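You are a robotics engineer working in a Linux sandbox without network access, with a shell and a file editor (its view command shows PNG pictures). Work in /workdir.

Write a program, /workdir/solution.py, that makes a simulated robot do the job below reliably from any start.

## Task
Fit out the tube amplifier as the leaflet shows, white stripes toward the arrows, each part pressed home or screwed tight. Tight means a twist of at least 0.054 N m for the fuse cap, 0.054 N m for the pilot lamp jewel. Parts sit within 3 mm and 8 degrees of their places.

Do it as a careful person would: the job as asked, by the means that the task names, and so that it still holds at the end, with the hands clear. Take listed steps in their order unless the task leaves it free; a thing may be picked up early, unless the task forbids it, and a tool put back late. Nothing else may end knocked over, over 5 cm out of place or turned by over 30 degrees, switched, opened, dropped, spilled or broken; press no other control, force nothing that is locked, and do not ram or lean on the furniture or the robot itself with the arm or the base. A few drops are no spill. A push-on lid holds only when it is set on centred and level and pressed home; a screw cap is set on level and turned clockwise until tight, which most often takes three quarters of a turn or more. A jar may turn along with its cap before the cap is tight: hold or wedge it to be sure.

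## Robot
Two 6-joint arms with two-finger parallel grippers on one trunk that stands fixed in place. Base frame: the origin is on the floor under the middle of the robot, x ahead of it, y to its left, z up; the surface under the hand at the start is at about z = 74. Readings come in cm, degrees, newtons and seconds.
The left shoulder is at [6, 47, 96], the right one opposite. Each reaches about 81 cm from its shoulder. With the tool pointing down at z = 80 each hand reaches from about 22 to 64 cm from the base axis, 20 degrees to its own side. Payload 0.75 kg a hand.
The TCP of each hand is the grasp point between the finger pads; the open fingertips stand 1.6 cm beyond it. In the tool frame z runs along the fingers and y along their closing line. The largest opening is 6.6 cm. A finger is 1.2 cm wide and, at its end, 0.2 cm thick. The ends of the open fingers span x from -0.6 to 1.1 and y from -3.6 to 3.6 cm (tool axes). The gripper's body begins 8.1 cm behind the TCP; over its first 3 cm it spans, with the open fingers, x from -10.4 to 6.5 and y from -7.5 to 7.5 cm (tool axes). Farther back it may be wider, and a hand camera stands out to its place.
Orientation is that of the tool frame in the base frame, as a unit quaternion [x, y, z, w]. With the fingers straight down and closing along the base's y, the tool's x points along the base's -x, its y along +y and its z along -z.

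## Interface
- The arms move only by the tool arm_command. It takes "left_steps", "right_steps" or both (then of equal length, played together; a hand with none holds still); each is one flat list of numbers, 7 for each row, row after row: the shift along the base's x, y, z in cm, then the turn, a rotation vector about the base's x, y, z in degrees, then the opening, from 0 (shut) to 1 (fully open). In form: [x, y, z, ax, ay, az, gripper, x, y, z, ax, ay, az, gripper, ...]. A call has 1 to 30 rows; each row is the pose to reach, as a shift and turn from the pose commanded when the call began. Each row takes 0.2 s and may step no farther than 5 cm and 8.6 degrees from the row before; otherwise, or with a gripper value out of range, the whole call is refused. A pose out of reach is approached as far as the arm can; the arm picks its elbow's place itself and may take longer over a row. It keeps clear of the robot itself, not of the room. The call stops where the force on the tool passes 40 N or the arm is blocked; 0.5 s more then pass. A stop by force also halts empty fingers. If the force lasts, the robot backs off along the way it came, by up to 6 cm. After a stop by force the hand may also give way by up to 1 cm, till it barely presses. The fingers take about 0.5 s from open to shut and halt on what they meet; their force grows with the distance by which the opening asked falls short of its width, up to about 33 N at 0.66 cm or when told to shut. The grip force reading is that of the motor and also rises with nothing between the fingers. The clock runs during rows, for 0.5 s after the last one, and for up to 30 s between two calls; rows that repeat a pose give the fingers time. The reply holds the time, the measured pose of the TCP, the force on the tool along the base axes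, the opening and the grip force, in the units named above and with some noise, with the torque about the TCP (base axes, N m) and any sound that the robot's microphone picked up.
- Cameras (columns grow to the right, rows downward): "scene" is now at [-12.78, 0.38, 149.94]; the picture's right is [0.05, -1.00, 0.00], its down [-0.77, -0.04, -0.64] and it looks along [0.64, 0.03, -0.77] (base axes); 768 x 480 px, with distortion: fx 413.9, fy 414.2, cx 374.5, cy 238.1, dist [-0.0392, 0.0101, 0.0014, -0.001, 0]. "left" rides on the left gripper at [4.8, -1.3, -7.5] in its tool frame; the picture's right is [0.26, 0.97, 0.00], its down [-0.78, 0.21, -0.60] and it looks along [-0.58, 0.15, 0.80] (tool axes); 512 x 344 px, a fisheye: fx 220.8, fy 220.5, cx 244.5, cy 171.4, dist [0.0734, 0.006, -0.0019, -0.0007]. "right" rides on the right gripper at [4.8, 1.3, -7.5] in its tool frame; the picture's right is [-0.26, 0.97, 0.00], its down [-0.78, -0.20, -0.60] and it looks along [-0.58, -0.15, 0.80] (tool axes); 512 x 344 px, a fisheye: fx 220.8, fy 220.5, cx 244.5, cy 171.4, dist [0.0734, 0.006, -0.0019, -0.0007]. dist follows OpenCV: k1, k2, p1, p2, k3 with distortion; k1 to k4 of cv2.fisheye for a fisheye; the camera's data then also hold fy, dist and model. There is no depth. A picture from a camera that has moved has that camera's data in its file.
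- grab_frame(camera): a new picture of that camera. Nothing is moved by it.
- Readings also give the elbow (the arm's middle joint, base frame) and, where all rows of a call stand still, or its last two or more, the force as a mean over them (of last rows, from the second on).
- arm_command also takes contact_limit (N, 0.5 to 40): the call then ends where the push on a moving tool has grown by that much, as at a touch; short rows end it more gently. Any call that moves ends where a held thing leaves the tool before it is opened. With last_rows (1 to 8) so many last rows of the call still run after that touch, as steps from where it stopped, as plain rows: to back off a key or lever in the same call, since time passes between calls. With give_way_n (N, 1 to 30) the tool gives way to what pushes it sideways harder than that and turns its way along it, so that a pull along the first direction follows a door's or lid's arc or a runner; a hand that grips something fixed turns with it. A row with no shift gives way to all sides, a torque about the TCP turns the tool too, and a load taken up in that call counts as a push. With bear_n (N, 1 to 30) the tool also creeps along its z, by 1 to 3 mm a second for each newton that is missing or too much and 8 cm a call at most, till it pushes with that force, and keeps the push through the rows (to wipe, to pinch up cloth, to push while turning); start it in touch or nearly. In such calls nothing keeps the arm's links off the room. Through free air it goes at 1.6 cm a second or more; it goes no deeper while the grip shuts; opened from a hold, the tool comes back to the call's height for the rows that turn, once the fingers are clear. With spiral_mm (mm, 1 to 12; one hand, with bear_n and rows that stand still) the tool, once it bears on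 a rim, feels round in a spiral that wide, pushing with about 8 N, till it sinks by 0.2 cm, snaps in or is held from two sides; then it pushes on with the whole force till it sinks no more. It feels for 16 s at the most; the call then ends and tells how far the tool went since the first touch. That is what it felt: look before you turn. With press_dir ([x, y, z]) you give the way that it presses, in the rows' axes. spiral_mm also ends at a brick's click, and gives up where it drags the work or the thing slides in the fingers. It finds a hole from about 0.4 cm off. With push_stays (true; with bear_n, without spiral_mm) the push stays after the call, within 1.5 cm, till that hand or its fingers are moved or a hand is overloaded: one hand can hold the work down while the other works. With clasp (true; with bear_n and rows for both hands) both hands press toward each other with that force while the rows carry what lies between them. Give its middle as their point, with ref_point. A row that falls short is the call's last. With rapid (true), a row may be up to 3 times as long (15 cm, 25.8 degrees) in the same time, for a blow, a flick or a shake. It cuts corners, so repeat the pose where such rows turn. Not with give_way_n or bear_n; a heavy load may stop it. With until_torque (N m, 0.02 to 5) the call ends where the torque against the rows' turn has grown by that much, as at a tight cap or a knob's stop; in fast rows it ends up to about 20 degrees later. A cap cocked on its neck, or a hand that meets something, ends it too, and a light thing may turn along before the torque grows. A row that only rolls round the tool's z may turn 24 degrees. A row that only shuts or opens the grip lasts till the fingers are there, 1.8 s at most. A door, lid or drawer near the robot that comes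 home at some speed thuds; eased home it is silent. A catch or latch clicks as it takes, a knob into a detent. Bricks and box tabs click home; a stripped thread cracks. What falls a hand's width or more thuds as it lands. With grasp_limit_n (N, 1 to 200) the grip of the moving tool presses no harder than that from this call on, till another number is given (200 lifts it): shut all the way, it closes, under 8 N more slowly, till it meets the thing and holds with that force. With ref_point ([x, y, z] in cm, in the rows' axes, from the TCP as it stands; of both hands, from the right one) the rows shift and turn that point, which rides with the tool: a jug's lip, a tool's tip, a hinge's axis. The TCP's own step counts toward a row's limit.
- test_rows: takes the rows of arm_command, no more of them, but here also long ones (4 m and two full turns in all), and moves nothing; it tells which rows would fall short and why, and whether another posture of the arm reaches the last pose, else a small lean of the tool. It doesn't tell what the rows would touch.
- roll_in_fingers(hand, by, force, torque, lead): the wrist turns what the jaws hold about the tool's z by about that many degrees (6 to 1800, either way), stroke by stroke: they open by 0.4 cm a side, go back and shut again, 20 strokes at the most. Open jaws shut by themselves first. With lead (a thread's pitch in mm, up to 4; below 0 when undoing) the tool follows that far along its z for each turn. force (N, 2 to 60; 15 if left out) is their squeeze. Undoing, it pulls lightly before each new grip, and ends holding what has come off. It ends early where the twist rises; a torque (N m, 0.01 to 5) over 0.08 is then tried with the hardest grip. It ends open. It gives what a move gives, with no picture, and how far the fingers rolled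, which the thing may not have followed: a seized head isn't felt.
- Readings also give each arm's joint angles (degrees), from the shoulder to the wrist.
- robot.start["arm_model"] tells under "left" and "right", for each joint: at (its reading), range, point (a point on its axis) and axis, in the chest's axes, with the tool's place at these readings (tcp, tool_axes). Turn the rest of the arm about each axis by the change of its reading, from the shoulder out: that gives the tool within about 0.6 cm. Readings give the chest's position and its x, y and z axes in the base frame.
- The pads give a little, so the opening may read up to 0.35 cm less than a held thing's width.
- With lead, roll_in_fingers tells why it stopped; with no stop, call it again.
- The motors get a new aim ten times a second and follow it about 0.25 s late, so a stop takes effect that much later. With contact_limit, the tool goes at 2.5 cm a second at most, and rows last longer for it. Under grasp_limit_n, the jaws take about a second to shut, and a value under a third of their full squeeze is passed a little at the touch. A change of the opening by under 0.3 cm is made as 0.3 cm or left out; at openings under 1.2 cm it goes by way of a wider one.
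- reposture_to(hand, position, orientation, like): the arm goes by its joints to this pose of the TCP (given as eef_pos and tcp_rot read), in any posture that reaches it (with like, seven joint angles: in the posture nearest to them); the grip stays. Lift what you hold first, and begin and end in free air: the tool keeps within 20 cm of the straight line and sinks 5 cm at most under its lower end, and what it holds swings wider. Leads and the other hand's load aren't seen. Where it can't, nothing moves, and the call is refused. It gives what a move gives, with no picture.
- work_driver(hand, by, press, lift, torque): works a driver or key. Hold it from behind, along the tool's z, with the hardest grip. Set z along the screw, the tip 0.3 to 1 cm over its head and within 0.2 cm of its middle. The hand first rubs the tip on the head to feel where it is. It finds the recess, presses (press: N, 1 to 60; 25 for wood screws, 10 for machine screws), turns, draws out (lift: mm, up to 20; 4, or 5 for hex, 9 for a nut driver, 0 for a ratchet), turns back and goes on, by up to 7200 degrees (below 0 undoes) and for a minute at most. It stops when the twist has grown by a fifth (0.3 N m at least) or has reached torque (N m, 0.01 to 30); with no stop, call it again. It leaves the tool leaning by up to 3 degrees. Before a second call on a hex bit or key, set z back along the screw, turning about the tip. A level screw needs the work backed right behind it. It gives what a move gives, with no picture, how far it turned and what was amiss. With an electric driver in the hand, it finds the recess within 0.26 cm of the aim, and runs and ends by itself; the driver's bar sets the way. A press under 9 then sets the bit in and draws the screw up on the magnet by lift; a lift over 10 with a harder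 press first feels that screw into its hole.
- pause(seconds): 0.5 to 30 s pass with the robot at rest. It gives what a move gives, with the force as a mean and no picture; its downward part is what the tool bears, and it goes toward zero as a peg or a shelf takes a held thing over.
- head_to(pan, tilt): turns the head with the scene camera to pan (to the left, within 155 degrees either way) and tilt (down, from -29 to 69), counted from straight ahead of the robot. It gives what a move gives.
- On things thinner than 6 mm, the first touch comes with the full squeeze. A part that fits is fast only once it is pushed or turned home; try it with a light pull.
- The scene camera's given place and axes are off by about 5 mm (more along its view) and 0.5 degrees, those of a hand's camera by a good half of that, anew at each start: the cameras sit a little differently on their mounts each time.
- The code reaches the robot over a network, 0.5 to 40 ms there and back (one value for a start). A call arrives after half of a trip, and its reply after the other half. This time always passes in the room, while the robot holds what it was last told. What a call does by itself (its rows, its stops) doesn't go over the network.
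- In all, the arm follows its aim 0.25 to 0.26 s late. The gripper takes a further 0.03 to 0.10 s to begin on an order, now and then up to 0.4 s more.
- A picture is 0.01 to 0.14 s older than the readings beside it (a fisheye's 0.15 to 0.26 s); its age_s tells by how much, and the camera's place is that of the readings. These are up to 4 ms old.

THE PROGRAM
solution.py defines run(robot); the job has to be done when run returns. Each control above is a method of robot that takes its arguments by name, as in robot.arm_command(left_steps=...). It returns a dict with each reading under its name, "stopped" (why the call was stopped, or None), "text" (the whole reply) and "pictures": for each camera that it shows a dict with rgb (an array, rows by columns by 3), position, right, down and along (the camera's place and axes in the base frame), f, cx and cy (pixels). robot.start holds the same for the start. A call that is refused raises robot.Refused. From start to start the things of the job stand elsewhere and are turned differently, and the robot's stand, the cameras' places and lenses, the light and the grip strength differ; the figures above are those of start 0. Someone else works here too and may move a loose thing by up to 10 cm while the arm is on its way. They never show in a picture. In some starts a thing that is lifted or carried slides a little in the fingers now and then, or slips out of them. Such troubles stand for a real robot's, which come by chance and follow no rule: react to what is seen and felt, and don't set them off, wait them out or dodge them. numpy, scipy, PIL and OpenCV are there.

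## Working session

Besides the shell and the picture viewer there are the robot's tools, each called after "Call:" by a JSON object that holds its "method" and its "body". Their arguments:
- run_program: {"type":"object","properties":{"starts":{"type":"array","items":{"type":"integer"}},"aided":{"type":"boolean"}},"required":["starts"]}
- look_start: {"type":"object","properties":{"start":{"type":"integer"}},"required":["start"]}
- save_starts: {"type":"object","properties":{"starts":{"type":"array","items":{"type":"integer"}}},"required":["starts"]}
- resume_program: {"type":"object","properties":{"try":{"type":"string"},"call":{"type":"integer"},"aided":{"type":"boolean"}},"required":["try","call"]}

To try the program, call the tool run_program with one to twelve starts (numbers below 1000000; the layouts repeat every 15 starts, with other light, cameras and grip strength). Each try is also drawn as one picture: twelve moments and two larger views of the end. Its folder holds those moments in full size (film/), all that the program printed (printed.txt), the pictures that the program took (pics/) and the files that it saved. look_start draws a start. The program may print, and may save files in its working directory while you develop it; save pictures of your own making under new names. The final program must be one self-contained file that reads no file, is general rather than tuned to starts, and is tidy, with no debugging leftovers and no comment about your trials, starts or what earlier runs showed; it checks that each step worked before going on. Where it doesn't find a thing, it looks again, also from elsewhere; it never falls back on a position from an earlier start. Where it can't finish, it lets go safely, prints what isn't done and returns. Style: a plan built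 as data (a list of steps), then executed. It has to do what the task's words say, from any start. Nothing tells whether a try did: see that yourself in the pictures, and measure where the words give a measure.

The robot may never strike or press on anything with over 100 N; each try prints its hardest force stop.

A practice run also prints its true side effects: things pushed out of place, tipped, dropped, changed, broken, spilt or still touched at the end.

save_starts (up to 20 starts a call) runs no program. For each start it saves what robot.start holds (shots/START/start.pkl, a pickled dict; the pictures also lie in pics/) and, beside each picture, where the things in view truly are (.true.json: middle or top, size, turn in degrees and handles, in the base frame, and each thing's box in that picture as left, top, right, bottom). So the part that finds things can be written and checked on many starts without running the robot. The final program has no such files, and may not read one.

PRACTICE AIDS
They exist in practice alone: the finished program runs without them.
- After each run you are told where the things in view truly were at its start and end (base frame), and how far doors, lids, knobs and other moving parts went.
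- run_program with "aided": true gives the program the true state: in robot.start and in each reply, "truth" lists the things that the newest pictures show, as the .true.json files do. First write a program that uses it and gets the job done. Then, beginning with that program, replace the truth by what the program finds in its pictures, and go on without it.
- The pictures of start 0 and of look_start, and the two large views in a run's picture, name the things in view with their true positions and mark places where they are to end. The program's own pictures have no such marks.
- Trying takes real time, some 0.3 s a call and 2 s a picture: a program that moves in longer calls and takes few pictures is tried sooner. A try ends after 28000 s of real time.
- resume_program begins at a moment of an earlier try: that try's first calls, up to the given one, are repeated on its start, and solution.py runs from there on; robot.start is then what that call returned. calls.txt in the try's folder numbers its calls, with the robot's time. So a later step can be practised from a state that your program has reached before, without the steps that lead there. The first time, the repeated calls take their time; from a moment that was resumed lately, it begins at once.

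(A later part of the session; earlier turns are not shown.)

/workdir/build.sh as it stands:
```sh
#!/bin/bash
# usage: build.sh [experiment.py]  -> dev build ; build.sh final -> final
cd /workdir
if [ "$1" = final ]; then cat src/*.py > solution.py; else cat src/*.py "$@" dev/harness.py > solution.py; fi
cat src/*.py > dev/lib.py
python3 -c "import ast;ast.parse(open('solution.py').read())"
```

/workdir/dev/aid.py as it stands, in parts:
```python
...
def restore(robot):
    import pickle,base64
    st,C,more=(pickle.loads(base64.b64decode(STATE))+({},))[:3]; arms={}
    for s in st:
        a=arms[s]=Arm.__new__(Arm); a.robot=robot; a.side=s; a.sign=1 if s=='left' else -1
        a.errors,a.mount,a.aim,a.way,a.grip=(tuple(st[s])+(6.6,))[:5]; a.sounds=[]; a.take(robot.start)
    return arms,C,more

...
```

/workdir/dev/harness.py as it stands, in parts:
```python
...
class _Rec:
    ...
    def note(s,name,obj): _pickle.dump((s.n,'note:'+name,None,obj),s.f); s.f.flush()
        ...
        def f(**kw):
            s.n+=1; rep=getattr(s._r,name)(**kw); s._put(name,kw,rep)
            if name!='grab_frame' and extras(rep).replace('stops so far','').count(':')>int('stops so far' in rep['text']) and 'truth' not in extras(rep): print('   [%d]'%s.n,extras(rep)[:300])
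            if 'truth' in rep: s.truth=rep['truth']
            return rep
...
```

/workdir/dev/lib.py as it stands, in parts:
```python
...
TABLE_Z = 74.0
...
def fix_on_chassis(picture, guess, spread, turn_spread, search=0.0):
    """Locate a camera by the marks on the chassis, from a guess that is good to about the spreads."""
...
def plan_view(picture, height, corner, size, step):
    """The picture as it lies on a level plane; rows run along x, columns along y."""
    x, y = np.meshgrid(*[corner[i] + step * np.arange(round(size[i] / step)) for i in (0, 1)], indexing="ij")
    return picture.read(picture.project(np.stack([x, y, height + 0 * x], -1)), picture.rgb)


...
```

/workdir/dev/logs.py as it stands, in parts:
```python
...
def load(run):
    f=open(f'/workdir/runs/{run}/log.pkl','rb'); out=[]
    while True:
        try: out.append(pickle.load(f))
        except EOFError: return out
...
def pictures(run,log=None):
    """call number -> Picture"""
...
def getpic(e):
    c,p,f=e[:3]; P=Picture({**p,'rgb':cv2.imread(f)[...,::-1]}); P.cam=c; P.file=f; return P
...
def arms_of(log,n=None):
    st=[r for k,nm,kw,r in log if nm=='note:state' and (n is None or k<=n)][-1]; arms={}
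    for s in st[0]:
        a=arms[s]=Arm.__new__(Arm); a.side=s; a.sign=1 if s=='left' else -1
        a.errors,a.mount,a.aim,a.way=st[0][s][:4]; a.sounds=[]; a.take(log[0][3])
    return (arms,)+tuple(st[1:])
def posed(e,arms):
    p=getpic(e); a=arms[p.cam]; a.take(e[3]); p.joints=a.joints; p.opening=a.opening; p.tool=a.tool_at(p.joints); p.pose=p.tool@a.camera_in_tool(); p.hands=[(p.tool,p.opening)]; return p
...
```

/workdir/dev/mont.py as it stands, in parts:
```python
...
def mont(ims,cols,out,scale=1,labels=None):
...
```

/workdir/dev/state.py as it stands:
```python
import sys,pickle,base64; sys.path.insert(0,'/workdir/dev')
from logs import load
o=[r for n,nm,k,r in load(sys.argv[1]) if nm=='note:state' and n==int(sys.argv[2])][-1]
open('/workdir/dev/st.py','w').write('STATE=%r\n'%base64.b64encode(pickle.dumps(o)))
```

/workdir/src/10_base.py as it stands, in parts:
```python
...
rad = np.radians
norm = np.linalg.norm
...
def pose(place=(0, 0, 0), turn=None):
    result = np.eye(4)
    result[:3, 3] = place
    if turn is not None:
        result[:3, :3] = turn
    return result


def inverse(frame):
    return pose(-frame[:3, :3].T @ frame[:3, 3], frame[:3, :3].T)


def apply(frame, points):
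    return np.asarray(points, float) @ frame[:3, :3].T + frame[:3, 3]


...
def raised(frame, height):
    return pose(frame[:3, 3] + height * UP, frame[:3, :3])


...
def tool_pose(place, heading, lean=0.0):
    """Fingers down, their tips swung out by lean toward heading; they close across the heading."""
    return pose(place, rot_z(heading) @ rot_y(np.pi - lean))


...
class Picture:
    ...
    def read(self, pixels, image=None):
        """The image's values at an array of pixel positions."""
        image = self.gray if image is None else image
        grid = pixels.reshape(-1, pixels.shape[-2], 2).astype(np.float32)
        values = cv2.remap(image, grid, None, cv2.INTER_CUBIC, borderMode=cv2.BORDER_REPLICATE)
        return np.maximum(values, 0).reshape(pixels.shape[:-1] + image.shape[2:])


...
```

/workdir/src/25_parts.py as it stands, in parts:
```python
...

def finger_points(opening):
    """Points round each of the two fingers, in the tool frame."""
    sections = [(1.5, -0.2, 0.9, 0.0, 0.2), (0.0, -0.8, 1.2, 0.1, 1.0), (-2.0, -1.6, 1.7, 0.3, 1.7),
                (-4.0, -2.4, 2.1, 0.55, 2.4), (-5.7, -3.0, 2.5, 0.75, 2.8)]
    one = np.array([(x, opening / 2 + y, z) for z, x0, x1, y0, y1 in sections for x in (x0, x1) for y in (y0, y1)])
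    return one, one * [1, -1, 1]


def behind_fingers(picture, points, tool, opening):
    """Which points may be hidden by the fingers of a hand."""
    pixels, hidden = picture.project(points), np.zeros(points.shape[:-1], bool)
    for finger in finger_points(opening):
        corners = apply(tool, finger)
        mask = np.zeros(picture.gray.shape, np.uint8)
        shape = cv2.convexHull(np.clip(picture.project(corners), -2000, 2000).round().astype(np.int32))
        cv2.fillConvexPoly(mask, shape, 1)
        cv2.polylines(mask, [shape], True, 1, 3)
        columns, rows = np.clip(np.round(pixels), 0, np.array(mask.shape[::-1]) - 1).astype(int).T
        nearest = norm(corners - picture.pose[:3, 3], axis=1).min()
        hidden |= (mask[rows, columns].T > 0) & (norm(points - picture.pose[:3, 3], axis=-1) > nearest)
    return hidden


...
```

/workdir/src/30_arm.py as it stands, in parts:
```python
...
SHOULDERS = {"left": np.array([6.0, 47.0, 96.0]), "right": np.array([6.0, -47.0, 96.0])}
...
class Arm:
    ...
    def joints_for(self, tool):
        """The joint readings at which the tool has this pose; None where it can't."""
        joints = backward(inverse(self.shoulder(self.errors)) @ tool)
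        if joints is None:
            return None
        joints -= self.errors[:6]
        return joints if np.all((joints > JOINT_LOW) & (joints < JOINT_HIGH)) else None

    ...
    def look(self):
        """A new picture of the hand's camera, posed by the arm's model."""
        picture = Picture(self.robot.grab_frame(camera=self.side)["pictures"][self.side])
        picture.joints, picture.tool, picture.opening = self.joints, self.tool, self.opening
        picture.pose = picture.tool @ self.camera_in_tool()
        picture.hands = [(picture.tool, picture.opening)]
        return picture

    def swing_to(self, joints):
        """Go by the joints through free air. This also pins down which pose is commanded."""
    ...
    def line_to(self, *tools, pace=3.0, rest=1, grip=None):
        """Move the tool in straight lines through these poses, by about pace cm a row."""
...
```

Call:
{"method": "run_program", "body": {"starts": [49,54,55,56,57,58,59], "aided": true}}

```text
start 49: the program ran to its end; ended at 85 s after 61 calls; force stops 0; side effects: none; picture: runs/020_start49/film.png
truly, at the start (base frame, cm): amplifier chassis middle [49.8, -2.7, 80.1], turned -89.0 degrees; power tube middle [66.0, 39.0, 80.2], turned -87.0 degrees; power tube middle [64.2, 32.8, 80.2], turned -142.0 degrees; power tube middle [62.4, 26.7, 80.2], turned -107.0 degrees; power tube middle [60.3, 40.7, 80.2], turned -52.0 degrees; rectifier tube middle [59.6, -35.6, 81.0], turned -108.0 degrees; plug-in capacitor middle [58.8, -28.9, 79.2], turned -53.0 degrees; plug-in capacitor middle [60.3, -41.8, 79.2], turned -133.0 degrees; preamp tube middle [58.5, 34.5, 78.3], turned -127.0 degrees; tube shield middle [39.7, 23.9, 77.1], turned -105.0 degrees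; control knob middle [29.2, -13.6, 75.0], turned -65.0 degrees; preamp tube middle [56.7, 28.4, 78.3], turned -67.0 degrees; tube shield middle [34.6, 15.3, 77.1], turned -114.0 degrees; control knob middle [38.7, -25.6, 75.0], turned -102.0 degrees; preamp tube middle [51.3, 30.0, 78.3], turned -97.0 degrees; tube shield middle [32.2, 26.9, 77.1], turned -117.0 degrees
truly, at the end (base frame, cm): amplifier chassis middle [49.8, -2.7, 80.1], turned -89.0 degrees; power tube middle [66.0, 39.0, 80.2], turned -87.0 degrees; power tube middle [64.2, 32.8, 80.2], turned -142.0 degrees; power tube middle [62.4, 26.7, 80.2], turned -107.0 degrees; power tube middle [60.3, 40.7, 80.2], turned -52.0 degrees; rectifier tube middle [59.6, -35.6, 81.0], turned -108.0 degrees; plug-in capacitor middle [58.8, -28.9, 79.2], turned -53.0 degrees; plug-in capacitor middle [60.3, -41.8, 79.2], turned -133.0 degrees; preamp tube middle [58.5, 34.5, 78.3], turned -127.0 degrees; tube shield middle [39.7, 23.9, 77.1], turned -105.0 degrees; control knob middle [29.2, -13.6, 75.0], turned -65.0 degrees; preamp tube middle [56.7, 28.4, 78.3], turned -67.0 degrees; tube shield middle [34.6, 15.3, 77.1], turned -114.0 degrees; control knob middle [38.7, -25.6, 75.0], turned -102.0 degrees; preamp tube middle [51.3, 30.0, 78.3], turned -97.0 degrees; tube shield middle [32.2, 26.9, 77.1], turned -117.0 degrees
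[50.55 -2.24 79.6 ] -88.73330396499597
[49.95 -2.98 79.6 ] -89.11639184799388 16
state at 61
real time 102, cpu 6, calls 61

start 54: the program ran to its end; ended at 84 s after 61 calls; force stops 0; side effects: none; picture: runs/020_start54/film.png
truly, at the start (base frame, cm): amplifier chassis middle [57.6, -3.0, 80.1], turned -94.0 degrees; power tube middle [59.7, 37.1, 80.2], turned -58.0 degrees; power tube middle [61.0, 30.8, 80.2], turned -113.0 degrees; power tube middle [62.4, 24.6, 80.2], turned -78.0 degrees; power tube middle [53.8, 35.8, 80.2], turned -23.0 degrees; rectifier tube middle [59.7, -36.9, 81.0], turned -105.0 degrees; plug-in capacitor middle [58.5, -30.2, 79.2], turned -50.0 degrees; plug-in capacitor middle [60.8, -43.0, 79.2], turned -130.0 degrees; preamp tube middle [55.2, 29.5, 78.3], turned -98.0 degrees; tube shield middle [31.7, 14.3, 77.1], turned -92.0 degrees; control knob middle [38.2, -15.9, 75.0], turned -92.0 degrees; preamp tube middle [56.5, 23.3, 78.3], turned -38.0 degrees; tube shield middle [38.9, 25.2, 77.1], turned -99.0 degrees; control knob middle [37.8, -24.1, 75.0], turned -114.0 degrees; preamp tube middle [51.1, 22.1, 78.3], turned -68.0 degrees; tube shield middle [32.6, 21.7, 77.1], turned -112.0 degrees
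truly, at the end (base frame, cm): amplifier chassis middle [57.6, -3.0, 80.1], turned -94.0 degrees; power tube middle [59.7, 37.1, 80.2], turned -58.0 degrees; power tube middle [61.0, 30.8, 80.2], turned -113.0 degrees; power tube middle [62.4, 24.6, 80.2], turned -78.0 degrees; power tube middle [53.8, 35.8, 80.2], turned -23.0 degrees; rectifier tube middle [59.7, -36.9, 81.0], turned -105.0 degrees; plug-in capacitor middle [58.5, -30.2, 79.2], turned -50.0 degrees; plug-in capacitor middle [60.8, -43.0, 79.2], turned -130.0 degrees; preamp tube middle [55.2, 29.5, 78.3], turned -98.0 degrees; tube shield middle [31.7, 14.3, 77.1], turned -92.0 degrees; control knob middle [38.2, -15.9, 75.0], turned -92.0 degrees; preamp tube middle [56.5, 23.3, 78.3], turned -38.0 degrees; tube shield middle [38.9, 25.2, 77.1], turned -99.0 degrees; control knob middle [37.8, -24.1, 75.0], turned -114.0 degrees; preamp tube middle [51.1, 22.1, 78.3], turned -68.0 degrees; tube shield middle [32.6, 21.7, 77.1], turned -112.0 degrees
[57.64 -3.43 79.6 ] -93.92694628233042
[57.27 -2.59 79.6 ] -94.10067407818732 16
state at 61
real time 97, cpu 6, calls 61

start 55: the program ran to its end; ended at 83 s after 61 calls; force stops 0; side effects: none; picture: runs/020_start55/film.png
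truly, at the start (base frame, cm): amplifier chassis middle [58.1, -2.6, 80.1], turned -84.0 degrees; power tube middle [65.5, 39.2, 80.2], turned -63.0 degrees; power tube middle [66.3, 32.9, 80.2], turned -118.0 degrees; power tube middle [67.1, 26.5, 80.2], turned -83.0 degrees; power tube middle [59.6, 38.5, 80.2], turned -28.0 degrees; rectifier tube middle [63.2, -36.2, 81.0], turned -109.0 degrees; plug-in capacitor middle [62.4, -29.4, 79.2], turned -54.0 degrees; plug-in capacitor middle [63.9, -42.3, 79.2], turned -134.0 degrees; preamp tube middle [60.3, 32.2, 78.3], turned -103.0 degrees; tube shield middle [37.4, 23.8, 77.1], turned -57.0 degrees; control knob middle [32.8, -21.5, 75.0], turned -73.0 degrees; preamp tube middle [61.1, 25.8, 78.3], turned -43.0 degrees; tube shield middle [43.1, 19.9, 77.1], turned -73.0 degrees; control knob middle [46.7, -34.9, 75.0], turned -111.0 degrees; preamp tube middle [55.5, 25.1, 78.3], turned -73.0 degrees; tube shield middle [45.8, 28.5, 77.1], turned -88.0 degrees
truly, at the end (base frame, cm): amplifier chassis middle [58.1, -2.6, 80.1], turned -84.0 degrees; power tube middle [65.5, 39.2, 80.2], turned -63.0 degrees; power tube middle [66.3, 32.9, 80.2], turned -118.0 degrees; power tube middle [67.1, 26.5, 80.2], turned -83.0 degrees; power tube middle [59.6, 38.5, 80.2], turned -28.0 degrees; rectifier tube middle [63.2, -36.2, 81.0], turned -109.0 degrees; plug-in capacitor middle [62.4, -29.4, 79.2], turned -54.0 degrees; plug-in capacitor middle [63.9, -42.3, 79.2], turned -134.0 degrees; preamp tube middle [60.3, 32.2, 78.3], turned -103.0 degrees; tube shield middle [37.4, 23.8, 77.1], turned -57.0 degrees; control knob middle [32.8, -21.5, 75.0], turned -73.0 degrees; preamp tube middle [61.1,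 25.8, 78.3], turned -43.0 degrees; tube shield middle [43.1, 19.9, 77.1], turned -73.0 degrees; control knob middle [46.7, -34.9, 75.0], turned -111.0 degrees; preamp tube middle [55.5, 25.1, 78.3], turned -73.0 degrees; tube shield middle [45.8, 28.5, 77.1], turned -88.0 degrees
[57.72 -2.22 79.6 ] -83.70084465507608
[57.47 -2.65 79.6 ] -84.25409146533822 16
state at 61
real time 100, cpu 6, calls 61

start 56: the program ran to its end; ended at 84 s after 61 calls; force stops 0; side effects: none; picture: runs/020_start56/film.png
truly, at the start (base frame, cm): amplifier chassis middle [55.0, -2.0, 80.1], turned -91.0 degrees; power tube middle [62.1, 37.1, 80.2], turned -76.0 degrees; power tube middle [61.4, 30.7, 80.2], turned -131.0 degrees; power tube middle [60.8, 24.4, 80.2], turned -96.0 degrees; power tube middle [56.1, 37.7, 80.2], turned -41.0 degrees; rectifier tube middle [59.1, -36.2, 81.0], turned -107.0 degrees; plug-in capacitor middle [58.2, -29.4, 79.2], turned -52.0 degrees; plug-in capacitor middle [59.9, -42.3, 79.2], turned -132.0 degrees; preamp tube middle [55.5, 31.3, 78.3], turned -116.0 degrees; tube shield middle [33.4, 16.8, 77.1], turned -115.0 degrees; control knob middle [34.0, -24.1, 75.0], turned -55.0 degrees; preamp tube middle [54.8, 25.0, 78.3], turned -56.0 degrees; tube shield middle [34.1, 29.9, 77.1], turned -77.0 degrees; control knob middle [27.3, -20.1, 75.0], turned -103.0 degrees; preamp tube middle [49.2, 25.5, 78.3], turned -86.0 degrees; tube shield middle [32.0, 22.4, 77.1], turned -75.0 degrees
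truly, at the end (base frame, cm): amplifier chassis middle [55.0, -2.0, 80.1], turned -91.0 degrees; power tube middle [62.1, 37.1, 80.2], turned -76.0 degrees; power tube middle [61.4, 30.7, 80.2], turned -131.0 degrees; power tube middle [60.8, 24.4, 80.2], turned -96.0 degrees; power tube middle [56.1, 37.7, 80.2], turned -41.0 degrees; rectifier tube middle [59.1, -36.2, 81.0], turned -107.0 degrees; plug-in capacitor middle [58.2, -29.4, 79.2], turned -52.0 degrees; plug-in capacitor middle [59.9, -42.3, 79.2], turned -132.0 degrees; preamp tube middle [55.5, 31.3, 78.3], turned -116.0 degrees; tube shield middle [33.4, 16.8, 77.1], turned -115.0 degrees; control knob middle [34.0, -24.1, 75.0], turned -55.0 degrees; preamp tube middle [54.8, 25.0, 78.3], turned -56.0 degrees; tube shield middle [34.1, 29.9, 77.1], turned -77.0 degrees; control knob middle [27.3, -20.1, 75.0], turned -103.0 degrees; preamp tube middle [49.2, 25.5, 78.3], turned -86.0 degrees; tube shield middle [32.0, 22.4, 77.1], turned -75.0 degrees
[56.37 -1.98 79.6 ] -91.0345038183243
no fix left -10 -6 15
[55.28 -2.34 79.6 ] -91.71668144204779 15
state at 61
real time 93, cpu 6, calls 61

start 57: the program ran to its end; ended at 83 s after 61 calls; force stops 0; side effects: none; picture: runs/020_start57/film.png
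truly, at the start (base frame, cm): amplifier chassis middle [46.8, -1.3, 80.1], turned -96.0 degrees; power tube middle [58.4, 40.6, 80.2], turned -69.0 degrees; power tube middle [58.5, 34.2, 80.2], turned -124.0 degrees; power tube middle [58.7, 27.8, 80.2], turned -89.0 degrees; power tube middle [52.4, 40.5, 80.2], turned -34.0 degrees; rectifier tube middle [65.6, -33.4, 81.0], turned -123.0 degrees; plug-in capacitor middle [66.6, -26.7, 79.2], turned -68.0 degrees; plug-in capacitor middle [64.7, -39.5, 79.2], turned -148.0 degrees; preamp tube middle [52.5, 34.1, 78.3], turned -109.0 degrees; tube shield middle [37.1, 23.4, 77.1], turned -67.0 degrees; control knob middle [52.1, -26.2, 75.0], turned -105.0 degrees; preamp tube middle [52.7, 27.7, 78.3], turned -49.0 degrees; tube shield middle [28.6, 21.1, 77.1], turned -91.0 degrees; control knob middle [38.8, -24.2, 75.0], turned -74.0 degrees; preamp tube middle [47.1, 27.5, 78.3], turned -79.0 degrees; tube shield middle [53.1, 21.2, 77.1], turned -73.0 degrees
truly, at the end (base frame, cm): amplifier chassis middle [46.8, -1.3, 80.1], turned -96.0 degrees; power tube middle [58.4, 40.6, 80.2], turned -69.0 degrees; power tube middle [58.5, 34.2, 80.2], turned -124.0 degrees; power tube middle [58.7, 27.8, 80.2], turned -89.0 degrees; power tube middle [52.4, 40.5, 80.2], turned -34.0 degrees; rectifier tube middle [65.6, -33.4, 81.0], turned -123.0 degrees; plug-in capacitor middle [66.6, -26.7, 79.2], turned -68.0 degrees; plug-in capacitor middle [64.7, -39.5, 79.2], turned -148.0 degrees; preamp tube middle [52.5, 34.1, 78.3], turned -109.0 degrees; tube shield middle [37.1, 23.4, 77.1], turned -67.0 degrees; control knob middle [52.1, -26.2, 75.0], turned -105.0 degrees; preamp tube middle [52.7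, 27.7, 78.3], turned -49.0 degrees; tube shield middle [28.6, 21.1, 77.1], turned -91.0 degrees; control knob middle [38.8, -24.2, 75.0], turned -74.0 degrees; preamp tube middle [47.1, 27.5, 78.3], turned -79.0 degrees; tube shield middle [53.1, 21.2, 77.1], turned -73.0 degrees
[46.12 -1.97 79.6 ] -95.94925080303089
[46.27 -1.04 79.6 ] -95.82748868150166 16
state at 61
real time 96, cpu 6, calls 61

start 58: the program ran to its end; ended at 85 s after 61 calls; force stops 0; side effects: none; picture: runs/020_start58/film.png
truly, at the start (base frame, cm): amplifier chassis middle [52.2, -1.7, 80.1], turned -87.0 degrees; power tube middle [61.5, 42.1, 80.2], turned -63.0 degrees; power tube middle [62.3, 35.8, 80.2], turned -118.0 degrees; power tube middle [63.1, 29.4, 80.2], turned -83.0 degrees; power tube middle [55.5, 41.4, 80.2], turned -28.0 degrees; rectifier tube middle [65.7, -33.7, 81.0], turned -129.0 degrees; plug-in capacitor middle [67.4, -27.1, 79.2], turned -74.0 degrees; plug-in capacitor middle [64.2, -39.7, 79.2], turned -154.0 degrees; preamp tube middle [56.3, 35.0, 78.3], turned -103.0 degrees; tube shield middle [36.1, 21.0, 77.1], turned -101.0 degrees; control knob middle [34.4, -13.9, 75.0], turned -113.0 degrees; preamp tube middle [57.1, 28.7, 78.3], turned -43.0 degrees; tube shield middle [39.1, 27.5, 77.1], turned -106.0 degrees; control knob middle [50.3, -36.2, 75.0], turned -54.0 degrees; preamp tube middle [51.6, 28.0, 78.3], turned -73.0 degrees; tube shield middle [30.9, 24.5, 77.1], turned -124.0 degrees
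truly, at the end (base frame, cm): amplifier chassis middle [52.2, -1.7, 80.1], turned -87.0 degrees; power tube middle [61.5, 42.1, 80.2], turned -63.0 degrees; power tube middle [62.3, 35.8, 80.2], turned -118.0 degrees; power tube middle [63.1, 29.4, 80.2], turned -83.0 degrees; power tube middle [55.5, 41.4, 80.2], turned -28.0 degrees; rectifier tube middle [65.7, -33.7, 81.0], turned -129.0 degrees; plug-in capacitor middle [67.4, -27.1, 79.2], turned -74.0 degrees; plug-in capacitor middle [64.2, -39.7, 79.2], turned -154.0 degrees; preamp tube middle [56.3, 35.0, 78.3], turned -103.0 degrees; tube shield middle [36.1, 21.0, 77.1], turned -101.0 degrees; control knob middle [34.4, -13.9, 75.0], turned -113.0 degrees; preamp tube middle [57.1, 28.7, 78.3], turned -43.0 degrees; tube shield middle [39.1, 27.5, 77.1], turned -106.0 degrees; control knob middle [50.3, -36.2, 75.0], turned -54.0 degrees; preamp tube middle [51.6, 28.0, 78.3], turned -73.0 degrees; tube shield middle [30.9, 24.5, 77.1], turned -124.0 degrees
[51.28 -0.93 79.6 ] -86.98241558925487
[52.09 -1.79 79.6 ] -86.96669202765159 16
state at 61
real time 101, cpu 6, calls 61

start 59: the program ran to its end; ended at 83 s after 61 calls; force stops 0; side effects: none; picture: runs/020_start59/film.png
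truly, at the start (base frame, cm): amplifier chassis middle [55.9, -2.4, 80.1], turned -86.0 degrees; power tube middle [69.0, 37.8, 80.2], turned -92.0 degrees; power tube middle [66.5, 31.8, 80.2], turned -147.0 degrees; power tube middle [64.1, 25.9, 80.2], turned -112.0 degrees; power tube middle [63.4, 40.0, 80.2], turned -57.0 degrees; rectifier tube middle [64.9, -36.2, 81.0], turned -109.0 degrees; plug-in capacitor middle [64.2, -29.4, 79.2], turned -54.0 degrees; plug-in capacitor middle [65.6, -42.3, 79.2], turned -134.0 degrees; preamp tube middle [61.0, 34.1, 78.3], turned -132.0 degrees; tube shield middle [32.1, 17.9, 77.1], turned -63.0 degrees; control knob middle [35.0, -13.4, 75.0], turned -63.0 degrees; preamp tube middle [58.6, 28.2, 78.3], turned -72.0 degrees; tube shield middle [35.4, 24.5, 77.1], turned -62.0 degrees; control knob middle [33.0, -26.6, 75.0], turned -55.0 degrees; preamp tube middle [53.4, 30.3, 78.3], turned -102.0 degrees; tube shield middle [41.3, 29.8, 77.1], turned -65.0 degrees
truly, at the end (base frame, cm): amplifier chassis middle [55.9, -2.4, 80.1], turned -86.0 degrees; power tube middle [69.0, 37.8, 80.2], turned -92.0 degrees; power tube middle [66.5, 31.8, 80.2], turned -147.0 degrees; power tube middle [64.1, 25.9, 80.2], turned -112.0 degrees; power tube middle [63.4, 40.0, 80.2], turned -57.0 degrees; rectifier tube middle [64.9, -36.2, 81.0], turned -109.0 degrees; plug-in capacitor middle [64.2, -29.4, 79.2], turned -54.0 degrees; plug-in capacitor middle [65.6, -42.3, 79.2], turned -134.0 degrees; preamp tube middle [61.0, 34.1, 78.3], turned -132.0 degrees; tube shield middle [32.1, 17.9, 77.1], turned -63.0 degrees; control knob middle [35.0, -13.4, 75.0], turned -63.0 degrees; preamp tube middle [58.6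, 28.2, 78.3], turned -72.0 degrees; tube shield middle [35.4, 24.5, 77.1], turned -62.0 degrees; control knob middle [33.0, -26.6, 75.0], turned -55.0 degrees; preamp tube middle [53.4, 30.3, 78.3], turned -102.0 degrees; tube shield middle [41.3, 29.8, 77.1], turned -65.0 degrees
[55.94 -2.53 79.6 ] -85.67311281773055
[55.33 -2.86 79.6 ] -86.04299222467161 16
state at 61
real time 95, cpu 6, calls 61
```

```bash
cd /workdir; cat > dev/sv.py <<'E'
from logs import *
RUNS=sorted(glob.glob('/workdir/runs/019_*')+glob.glob('/workdir/runs/020_*'),key=lambda a:int(a.split('start')[1])); RUNS=[os.path.basename(r) for r in RUNS]
def survey(run):
    log=load(run); P=pictures(run,log); arms,C,_=arms_of(log)
    ks=[k for k in P if not isinstance(k,tuple)]
    sc=getpic(P[ks[-1]]); f=fix_on_chassis(sc,inverse(C)@sc.pose,0.5,rad(0.6),2.0)
    if f: sc.pose=C@f.camera
    else: print('no scene fix',run)
    hand={s:[posed(P[k],arms) for k in ks if P[k][0]==s] for s in arms}
    truth=[]
    for n,nm,kw,r in log:
        if not nm.startswith('note') and 'truth' in r:
            for t in r['truth']:
                if not any(u['name']==t['name'] and norm(np.array(u['centre'])-t['centre'])<1 for u in truth): truth.append(t)
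    return sc,hand,C,truth,arms
E
cd dev; python3 - <<'E'
from sv import *
ims=[]
for r in RUNS:
    sc,hand,C,truth,arms=survey(r); ims.append(np.ascontiguousarray(sc.rgb[20:340,90:730,::-1].astype(np.uint8)))
    print(r,len(truth),sorted(set(t['name'] for t in truth)) if r==RUNS[0] else '')
mont(ims,3,'../v/a.png',1,RUNS)
E
```

```text
019_start45 17 ['amplifier chassis', 'control knob', 'glass fuse', 'plug-in capacitor', 'power tube', 'preamp tube', 'rectifier tube', 'tube shield']
019_start46 17 
019_start47 17 
019_start48 17 
020_start49 17 
019_start50 17 
019_start51 17 
019_start52 17 
019_start53 17 
020_start54 17 
020_start55 17 
020_start56 17 
020_start57 17 
020_start58 17 
020_start59 17 
```

View /workdir/v/a.png

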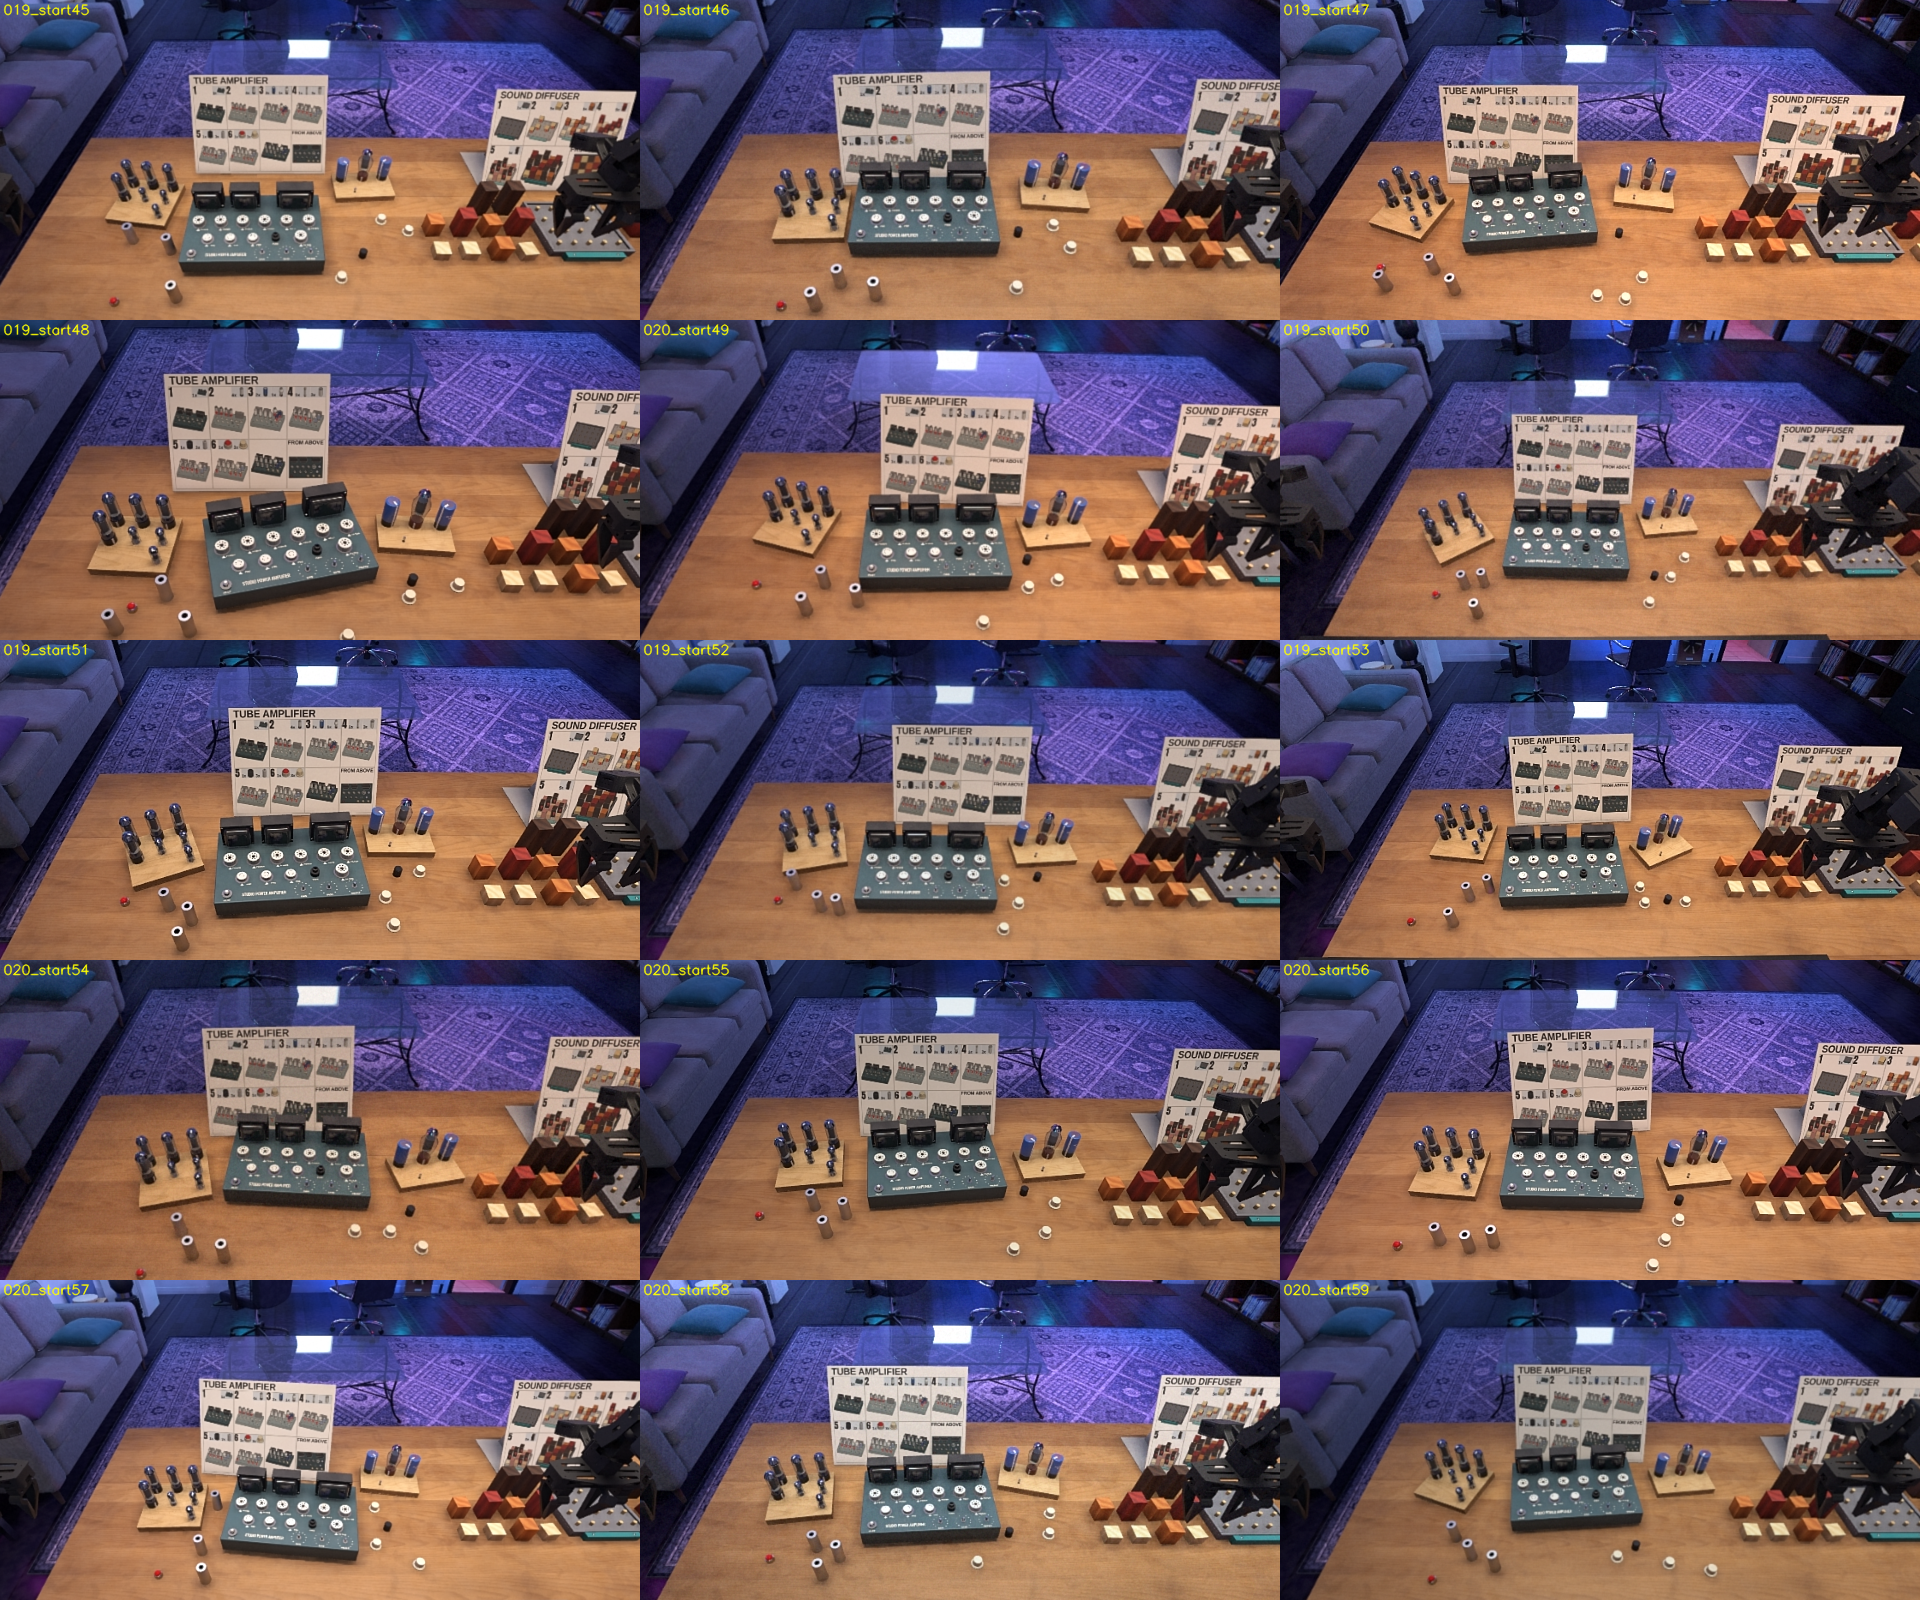

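```bash
cd /workdir/dev; python3 - <<'E'
from sv import *
ims=[]
for r in [RUNS[i] for i in (0,2,3,6,9,13)]:
    sc,hand,C,truth,arms=survey(r)
    im=plan_view(sc,74,(15,-75),(85,140),0.2)[::-1,::-1,::-1].clip(0,255).astype(np.uint8).copy()
    px=lambda x,y:(int((65-y)/.2),int((100-x)/.2))
    for x in range(20,100,10): cv2.line(im,px(x,65),px(x,-75),(0,255,0),1); cv2.putText(im,str(x),px(x,64),0,.4,(0,255,255))
    for y in range(-70,70,10): cv2.line(im,px(15,y),px(100,y),(0,255,0),1); cv2.putText(im,str(y),px(16,y),0,.4,(0,255,255))
    ims.append(im)
mont(ims,3,'../v/a.png',1)
E
```

```text
(no output)
```

View /workdir/v/a.png

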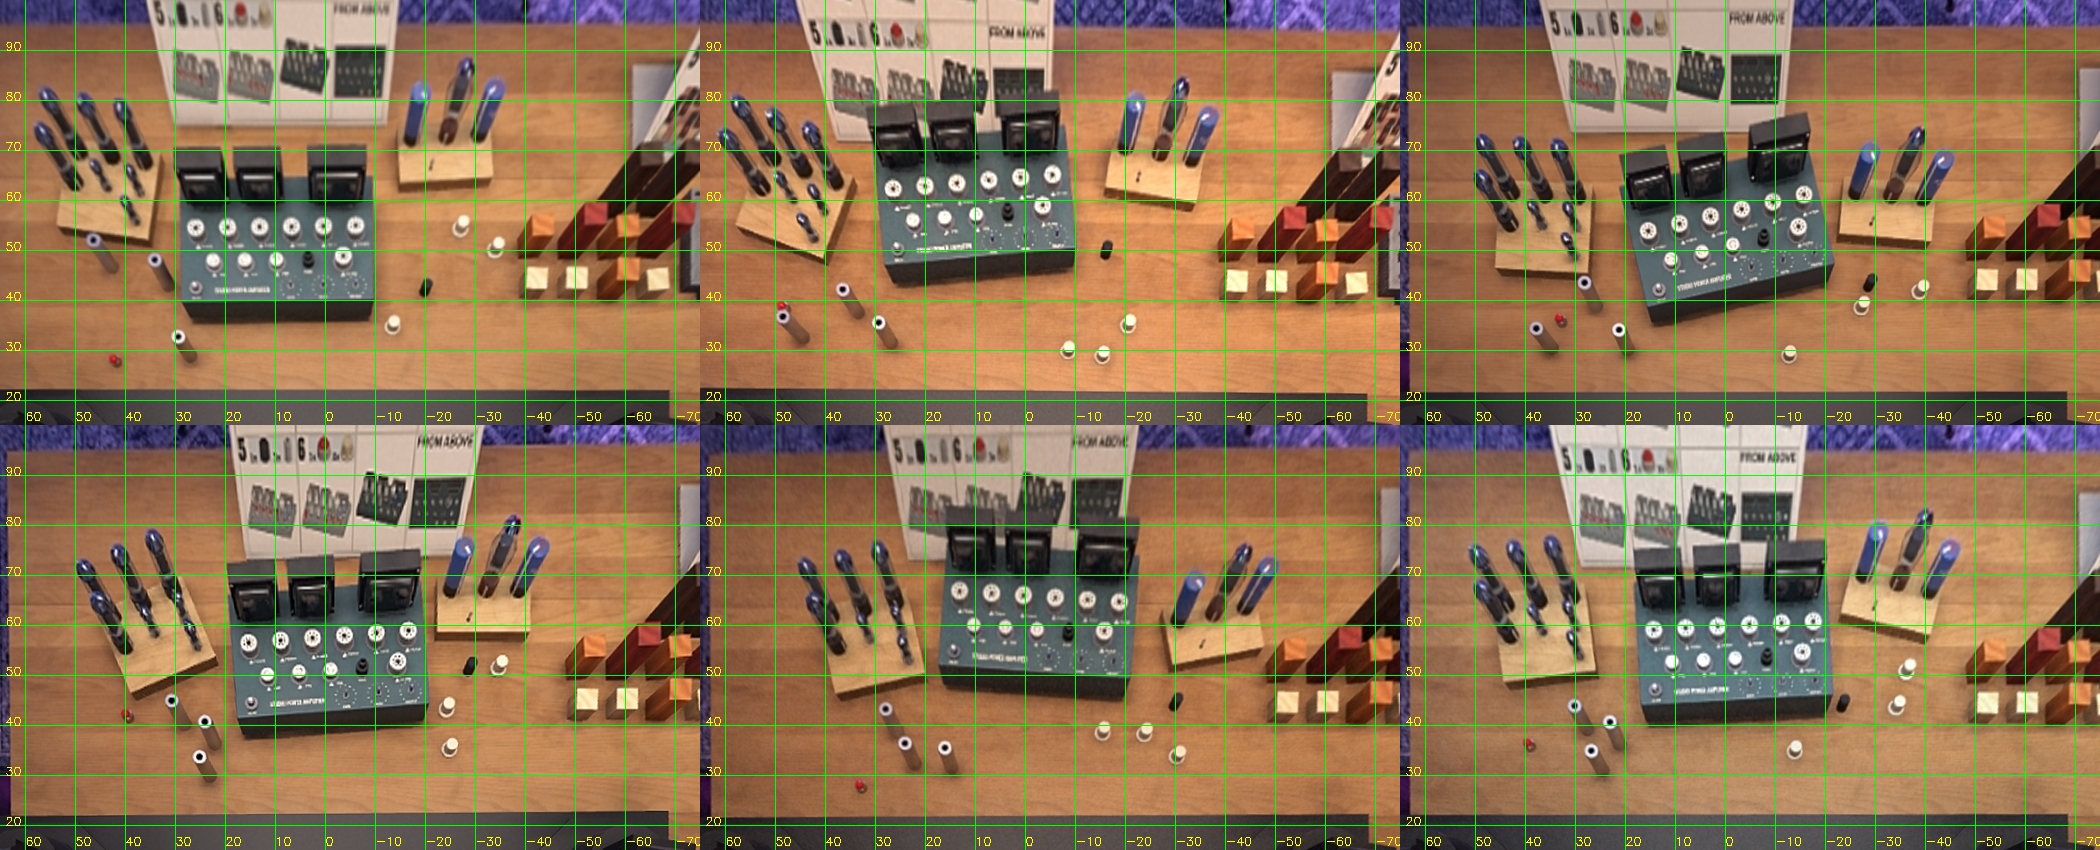

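```bash
cd /workdir && cat > src/40_room.py <<'E'
# ---------------------------------------------------------------- what the hands must keep clear of

def box_points(low, high, step):
    """Points on the faces of a box."""
    grid = np.stack(np.meshgrid(*[np.linspace(a, b, int((b - a) / step) + 2) for a, b in zip(low, high)]), -1)
    grid = grid.reshape(-1, 3)
    return grid[np.any(np.isclose(grid, low) | np.isclose(grid, high), axis=1)]


def finger_surface():
    """Points on the finger on the +y side, with the fingers shut."""
    table, points = np.array(FINGER_SECTIONS)[::-1], []
    for z in (1.6, 1.1, 0.5, -0.2, -1, -1.9, -2.8, -3.8, -4.8, -5.7, -6.6):
        x0, x1, y0, y1 = (np.interp(z, table[:, 0], column) for column in table[:, 1:].T)
        points += [(x, y, z) for x in np.linspace(x0, x1, int((x1 - x0) / 0.9) + 2) for y in (y0, y1)]
    return np.array(points)


FINGER = finger_surface()
HAND_BODY = np.vstack([box_points((-2.3, -7.7, -10), (2.3, 7.7, -7.4), 1.5),
                       box_points((2.3, -2.8, -10.5), (6.6, 2.8, -6.8), 1.5),
                       box_points((-12, -2.6, -14), (-5.5, 2.6, -9.0), 1.8),
                       box_points((-4, -4.5, -23), (4, 4.5, -10), 2.7)])


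def hand_points(opening):
    finger = FINGER + [0, opening / 2, 0]
    return np.vstack([finger, finger * [1, -1, 1], HAND_BODY])


def outside(across, above):
    return np.where((across > 0) & (above > 0), np.hypot(across, above), np.maximum(across, above))


class Room:
    """The obstacles: upright posts (x, y, radius, top) and blocks (frame, half sizes, top)."""

    def __init__(self, posts, blocks):
        self.posts, self.blocks = np.array(posts, float).reshape(-1, 4), blocks

    def gaps(self, points):
        """How far each point is from the nearest obstacle."""
        gaps = points[:, 2] - TABLE_Z
        low, high = points.min(axis=0) - 5, points.max(axis=0) + 5
        posts = self.posts[np.all((self.posts[:, :2] > low[:2]) & (self.posts[:, :2] < high[:2]), axis=1)
                           & (self.posts[:, 3] > low[2])]
        if len(posts):
            across = np.hypot(points[:, :1] - posts[:, 0], points[:, 1:2] - posts[:, 1]) - posts[:, 2]
            gaps = np.minimum(gaps, outside(across, points[:, 2:] - posts[:, 3]).min(axis=1))
        for frame, half, top in self.blocks:
            local = abs((points[:, :2] - frame[:2, 3]) @ frame[:2, :2]) - half
            gaps = np.minimum(gaps, outside(outside(*local.T), points[:, 2] - top))
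        return gaps


E
python3 - <<'E'
s=open('/workdir/src/25_parts.py').read()
a=s.index('def finger_points'); b=s.index('def behind_fingers')
s=s[:a]+'''FINGER_SECTIONS = [(1.6, -0.15, 0.85, 0.0, 0.2), (0.0, -0.8, 1.2, 0.1, 1.0), (-2.0, -1.6, 1.7, 0.3, 1.7),
                   (-4.0, -2.4, 2.1, 0.55, 2.4), (-5.7, -3.0, 2.5, 0.75, 2.8)]


def finger_points(opening):
    """The corners of each of the two fingers in the tool frame; a section lists z and the spans in x and y."""
    one = np.array([(x, opening / 2 + y, z) for z, x0, x1, y0, y1 in FINGER_SECTIONS
                    for x in (x0, x1) for y in (y0, y1)])
    return one, one * [1, -1, 1]


'''+s[b:]
open('/workdir/src/25_parts.py','w').write(s)
E
cat > dev/e14.py <<'E'
TH={'power':[(66,39),(64.2,32.8),(62.4,26.7),(60.3,40.7)],'rect':[(59.6,-35.6)],'cap':[(58.8,-28.9),(60.3,-41.8)],'pre':[(58.5,34.5),(56.7,28.4),(51.3,30)],
 'shield':[(39.7,23.9),(34.6,15.3),(32.2,26.9)],'knob':[(29.2,-13.6),(38.7,-25.6),(41.5,-33)],'fcap':[(47.15,-27)],'jewel':[(39.6,40.5)],'fuse':[(53.6,-32.9)]}
SZ={'power':(1.7,85.7),'rect':(2.2,87.2),'cap':(1.8,83.7),'pre':(1.1,81.1),'shield':(1.4,80.3),'knob':(1.6,76.1),'fcap':(1,76.4),'jewel':(1,76),'fuse':(.3,77.6)}
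def views(arms,C):
    posts=[(*p,*SZ[k]) for k in TH for p in TH[k]]
    room=Room(posts,[(C,(18.5,12),81.8),(C@pose([0,8.5,0]),(18,3),86.4),(pose([57,33,0]),(10,11),76.2),(pose([56,-35,0]),(6,10),76.2),(pose([55,-67,0]),(18,20),86),(pose([80,0,0]),(8,40),105)])
    out=[]
    for k,i,zc in (('pre',2,78),('power',3,80),('jewel',0,75),('shield',0,77),('rect',0,81),('cap',0,80),('fuse',0,77),('fcap',0,75),('knob',1,75)):
        xy=np.array(TH[k][i]); a=arms['left' if xy[1]>0 else 'right']; d=xy-SHOULDERS[a.side][:2]; w=np.arctan2(d[1],d[0])
        for elev in (8,25,50):
            best=None
            for hd in rad(np.arange(-60,61,10)):
              for e in (0,5,10,15):
                for dist in (10.5,12,14,16):
                  for ex in (0,10):
                    el=rad(elev+e); lean=rad(57-elev-e-ex)
                    T=tool_pose([0,0,0],w+hd,lean); cam=np.r_[xy,zc]-dist*np.array([np.cos(w+hd)*np.cos(el),np.sin(w+hd)*np.cos(el),-np.sin(el)])
                    T[:3,3]=cam-T[:3,:3]@[4.8,0,-7.5]; q=a.joints_for(T); c=e+dist*1.5+abs(hd)*4+ex*.1
                    if q is None or q[4]<rad(18) or abs(q[3])>rad(75) or (best and c>best[0]): continue
                    if min(room.gaps(apply(raised(T,h),hand_points(6.6))).min() for h in (0,2,4,7))>1.3 and a.joints_for(raised(T,97-T[2,3])) is not None: best=(c,T,elev+e,dist,np.degrees(hd))
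            if best: out.append((k,a,best[1])); print(k,best[2:])
    return out
def run(robot):
    arms,C,_=restore(robot); last=None
    for k,a,T in views(arms,C):
        if last is not None and last is not a: last.line_to(tool_pose([25,last.sign*50,105],0))
        last=a; a.swing_to(a.joints_for(raised(T,97-T[2,3]))); a.line_to(T,pace=2,rest=2); a.look(); robot.note('view',k); a.line_to(raised(T,97-T[2,3]))
E
python3 dev/state.py 020_start49 61; ./build.sh dev/aid.py dev/st.py dev/e14.py; cd dev; python3 - <<'E'
from logs import *
exec(open('e14.py').read()); arms,C,_=arms_of(load('020_start49')); v=views(arms,C)
E
```

```text
pre (13, 16, np.float64(-50.0))
pre (25, 14, np.float64(29.999999999999996))
pre (50, 12, np.float64(0.0))
power (8, 10.5, np.float64(-50.0))
power (25, 10.5, np.float64(-20.0))
power (50, 10.5, np.float64(-20.0))
jewel (18, 16, np.float64(-59.99999999999999))
jewel (25, 16, np.float64(50.0))
jewel (50, 12, np.float64(0.0))
shield (8, 12, np.float64(-59.99999999999999))
shield (25, 12, np.float64(-59.99999999999999))
shield (50, 10.5, np.float64(0.0))
rect (8, 16, np.float64(-29.999999999999996))
rect (25, 14, np.float64(0.0))
rect (50, 14, np.float64(0.0))
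cap (18, 12, np.float64(-20.0))
cap (25, 12, np.float64(-20.0))
cap (50, 14, np.float64(-29.999999999999996))
fuse (23, 16, np.float64(-29.999999999999996))
fuse (25, 16, np.float64(-29.999999999999996))
fuse (50, 12, np.float64(0.0))
fcap (30, 14, np.float64(29.999999999999996))
fcap (50, 14, np.float64(0.0))
knob (18, 16, np.float64(-50.0))
knob (25, 16, np.float64(-40.0))
knob (50, 12, np.float64(0.0))
```

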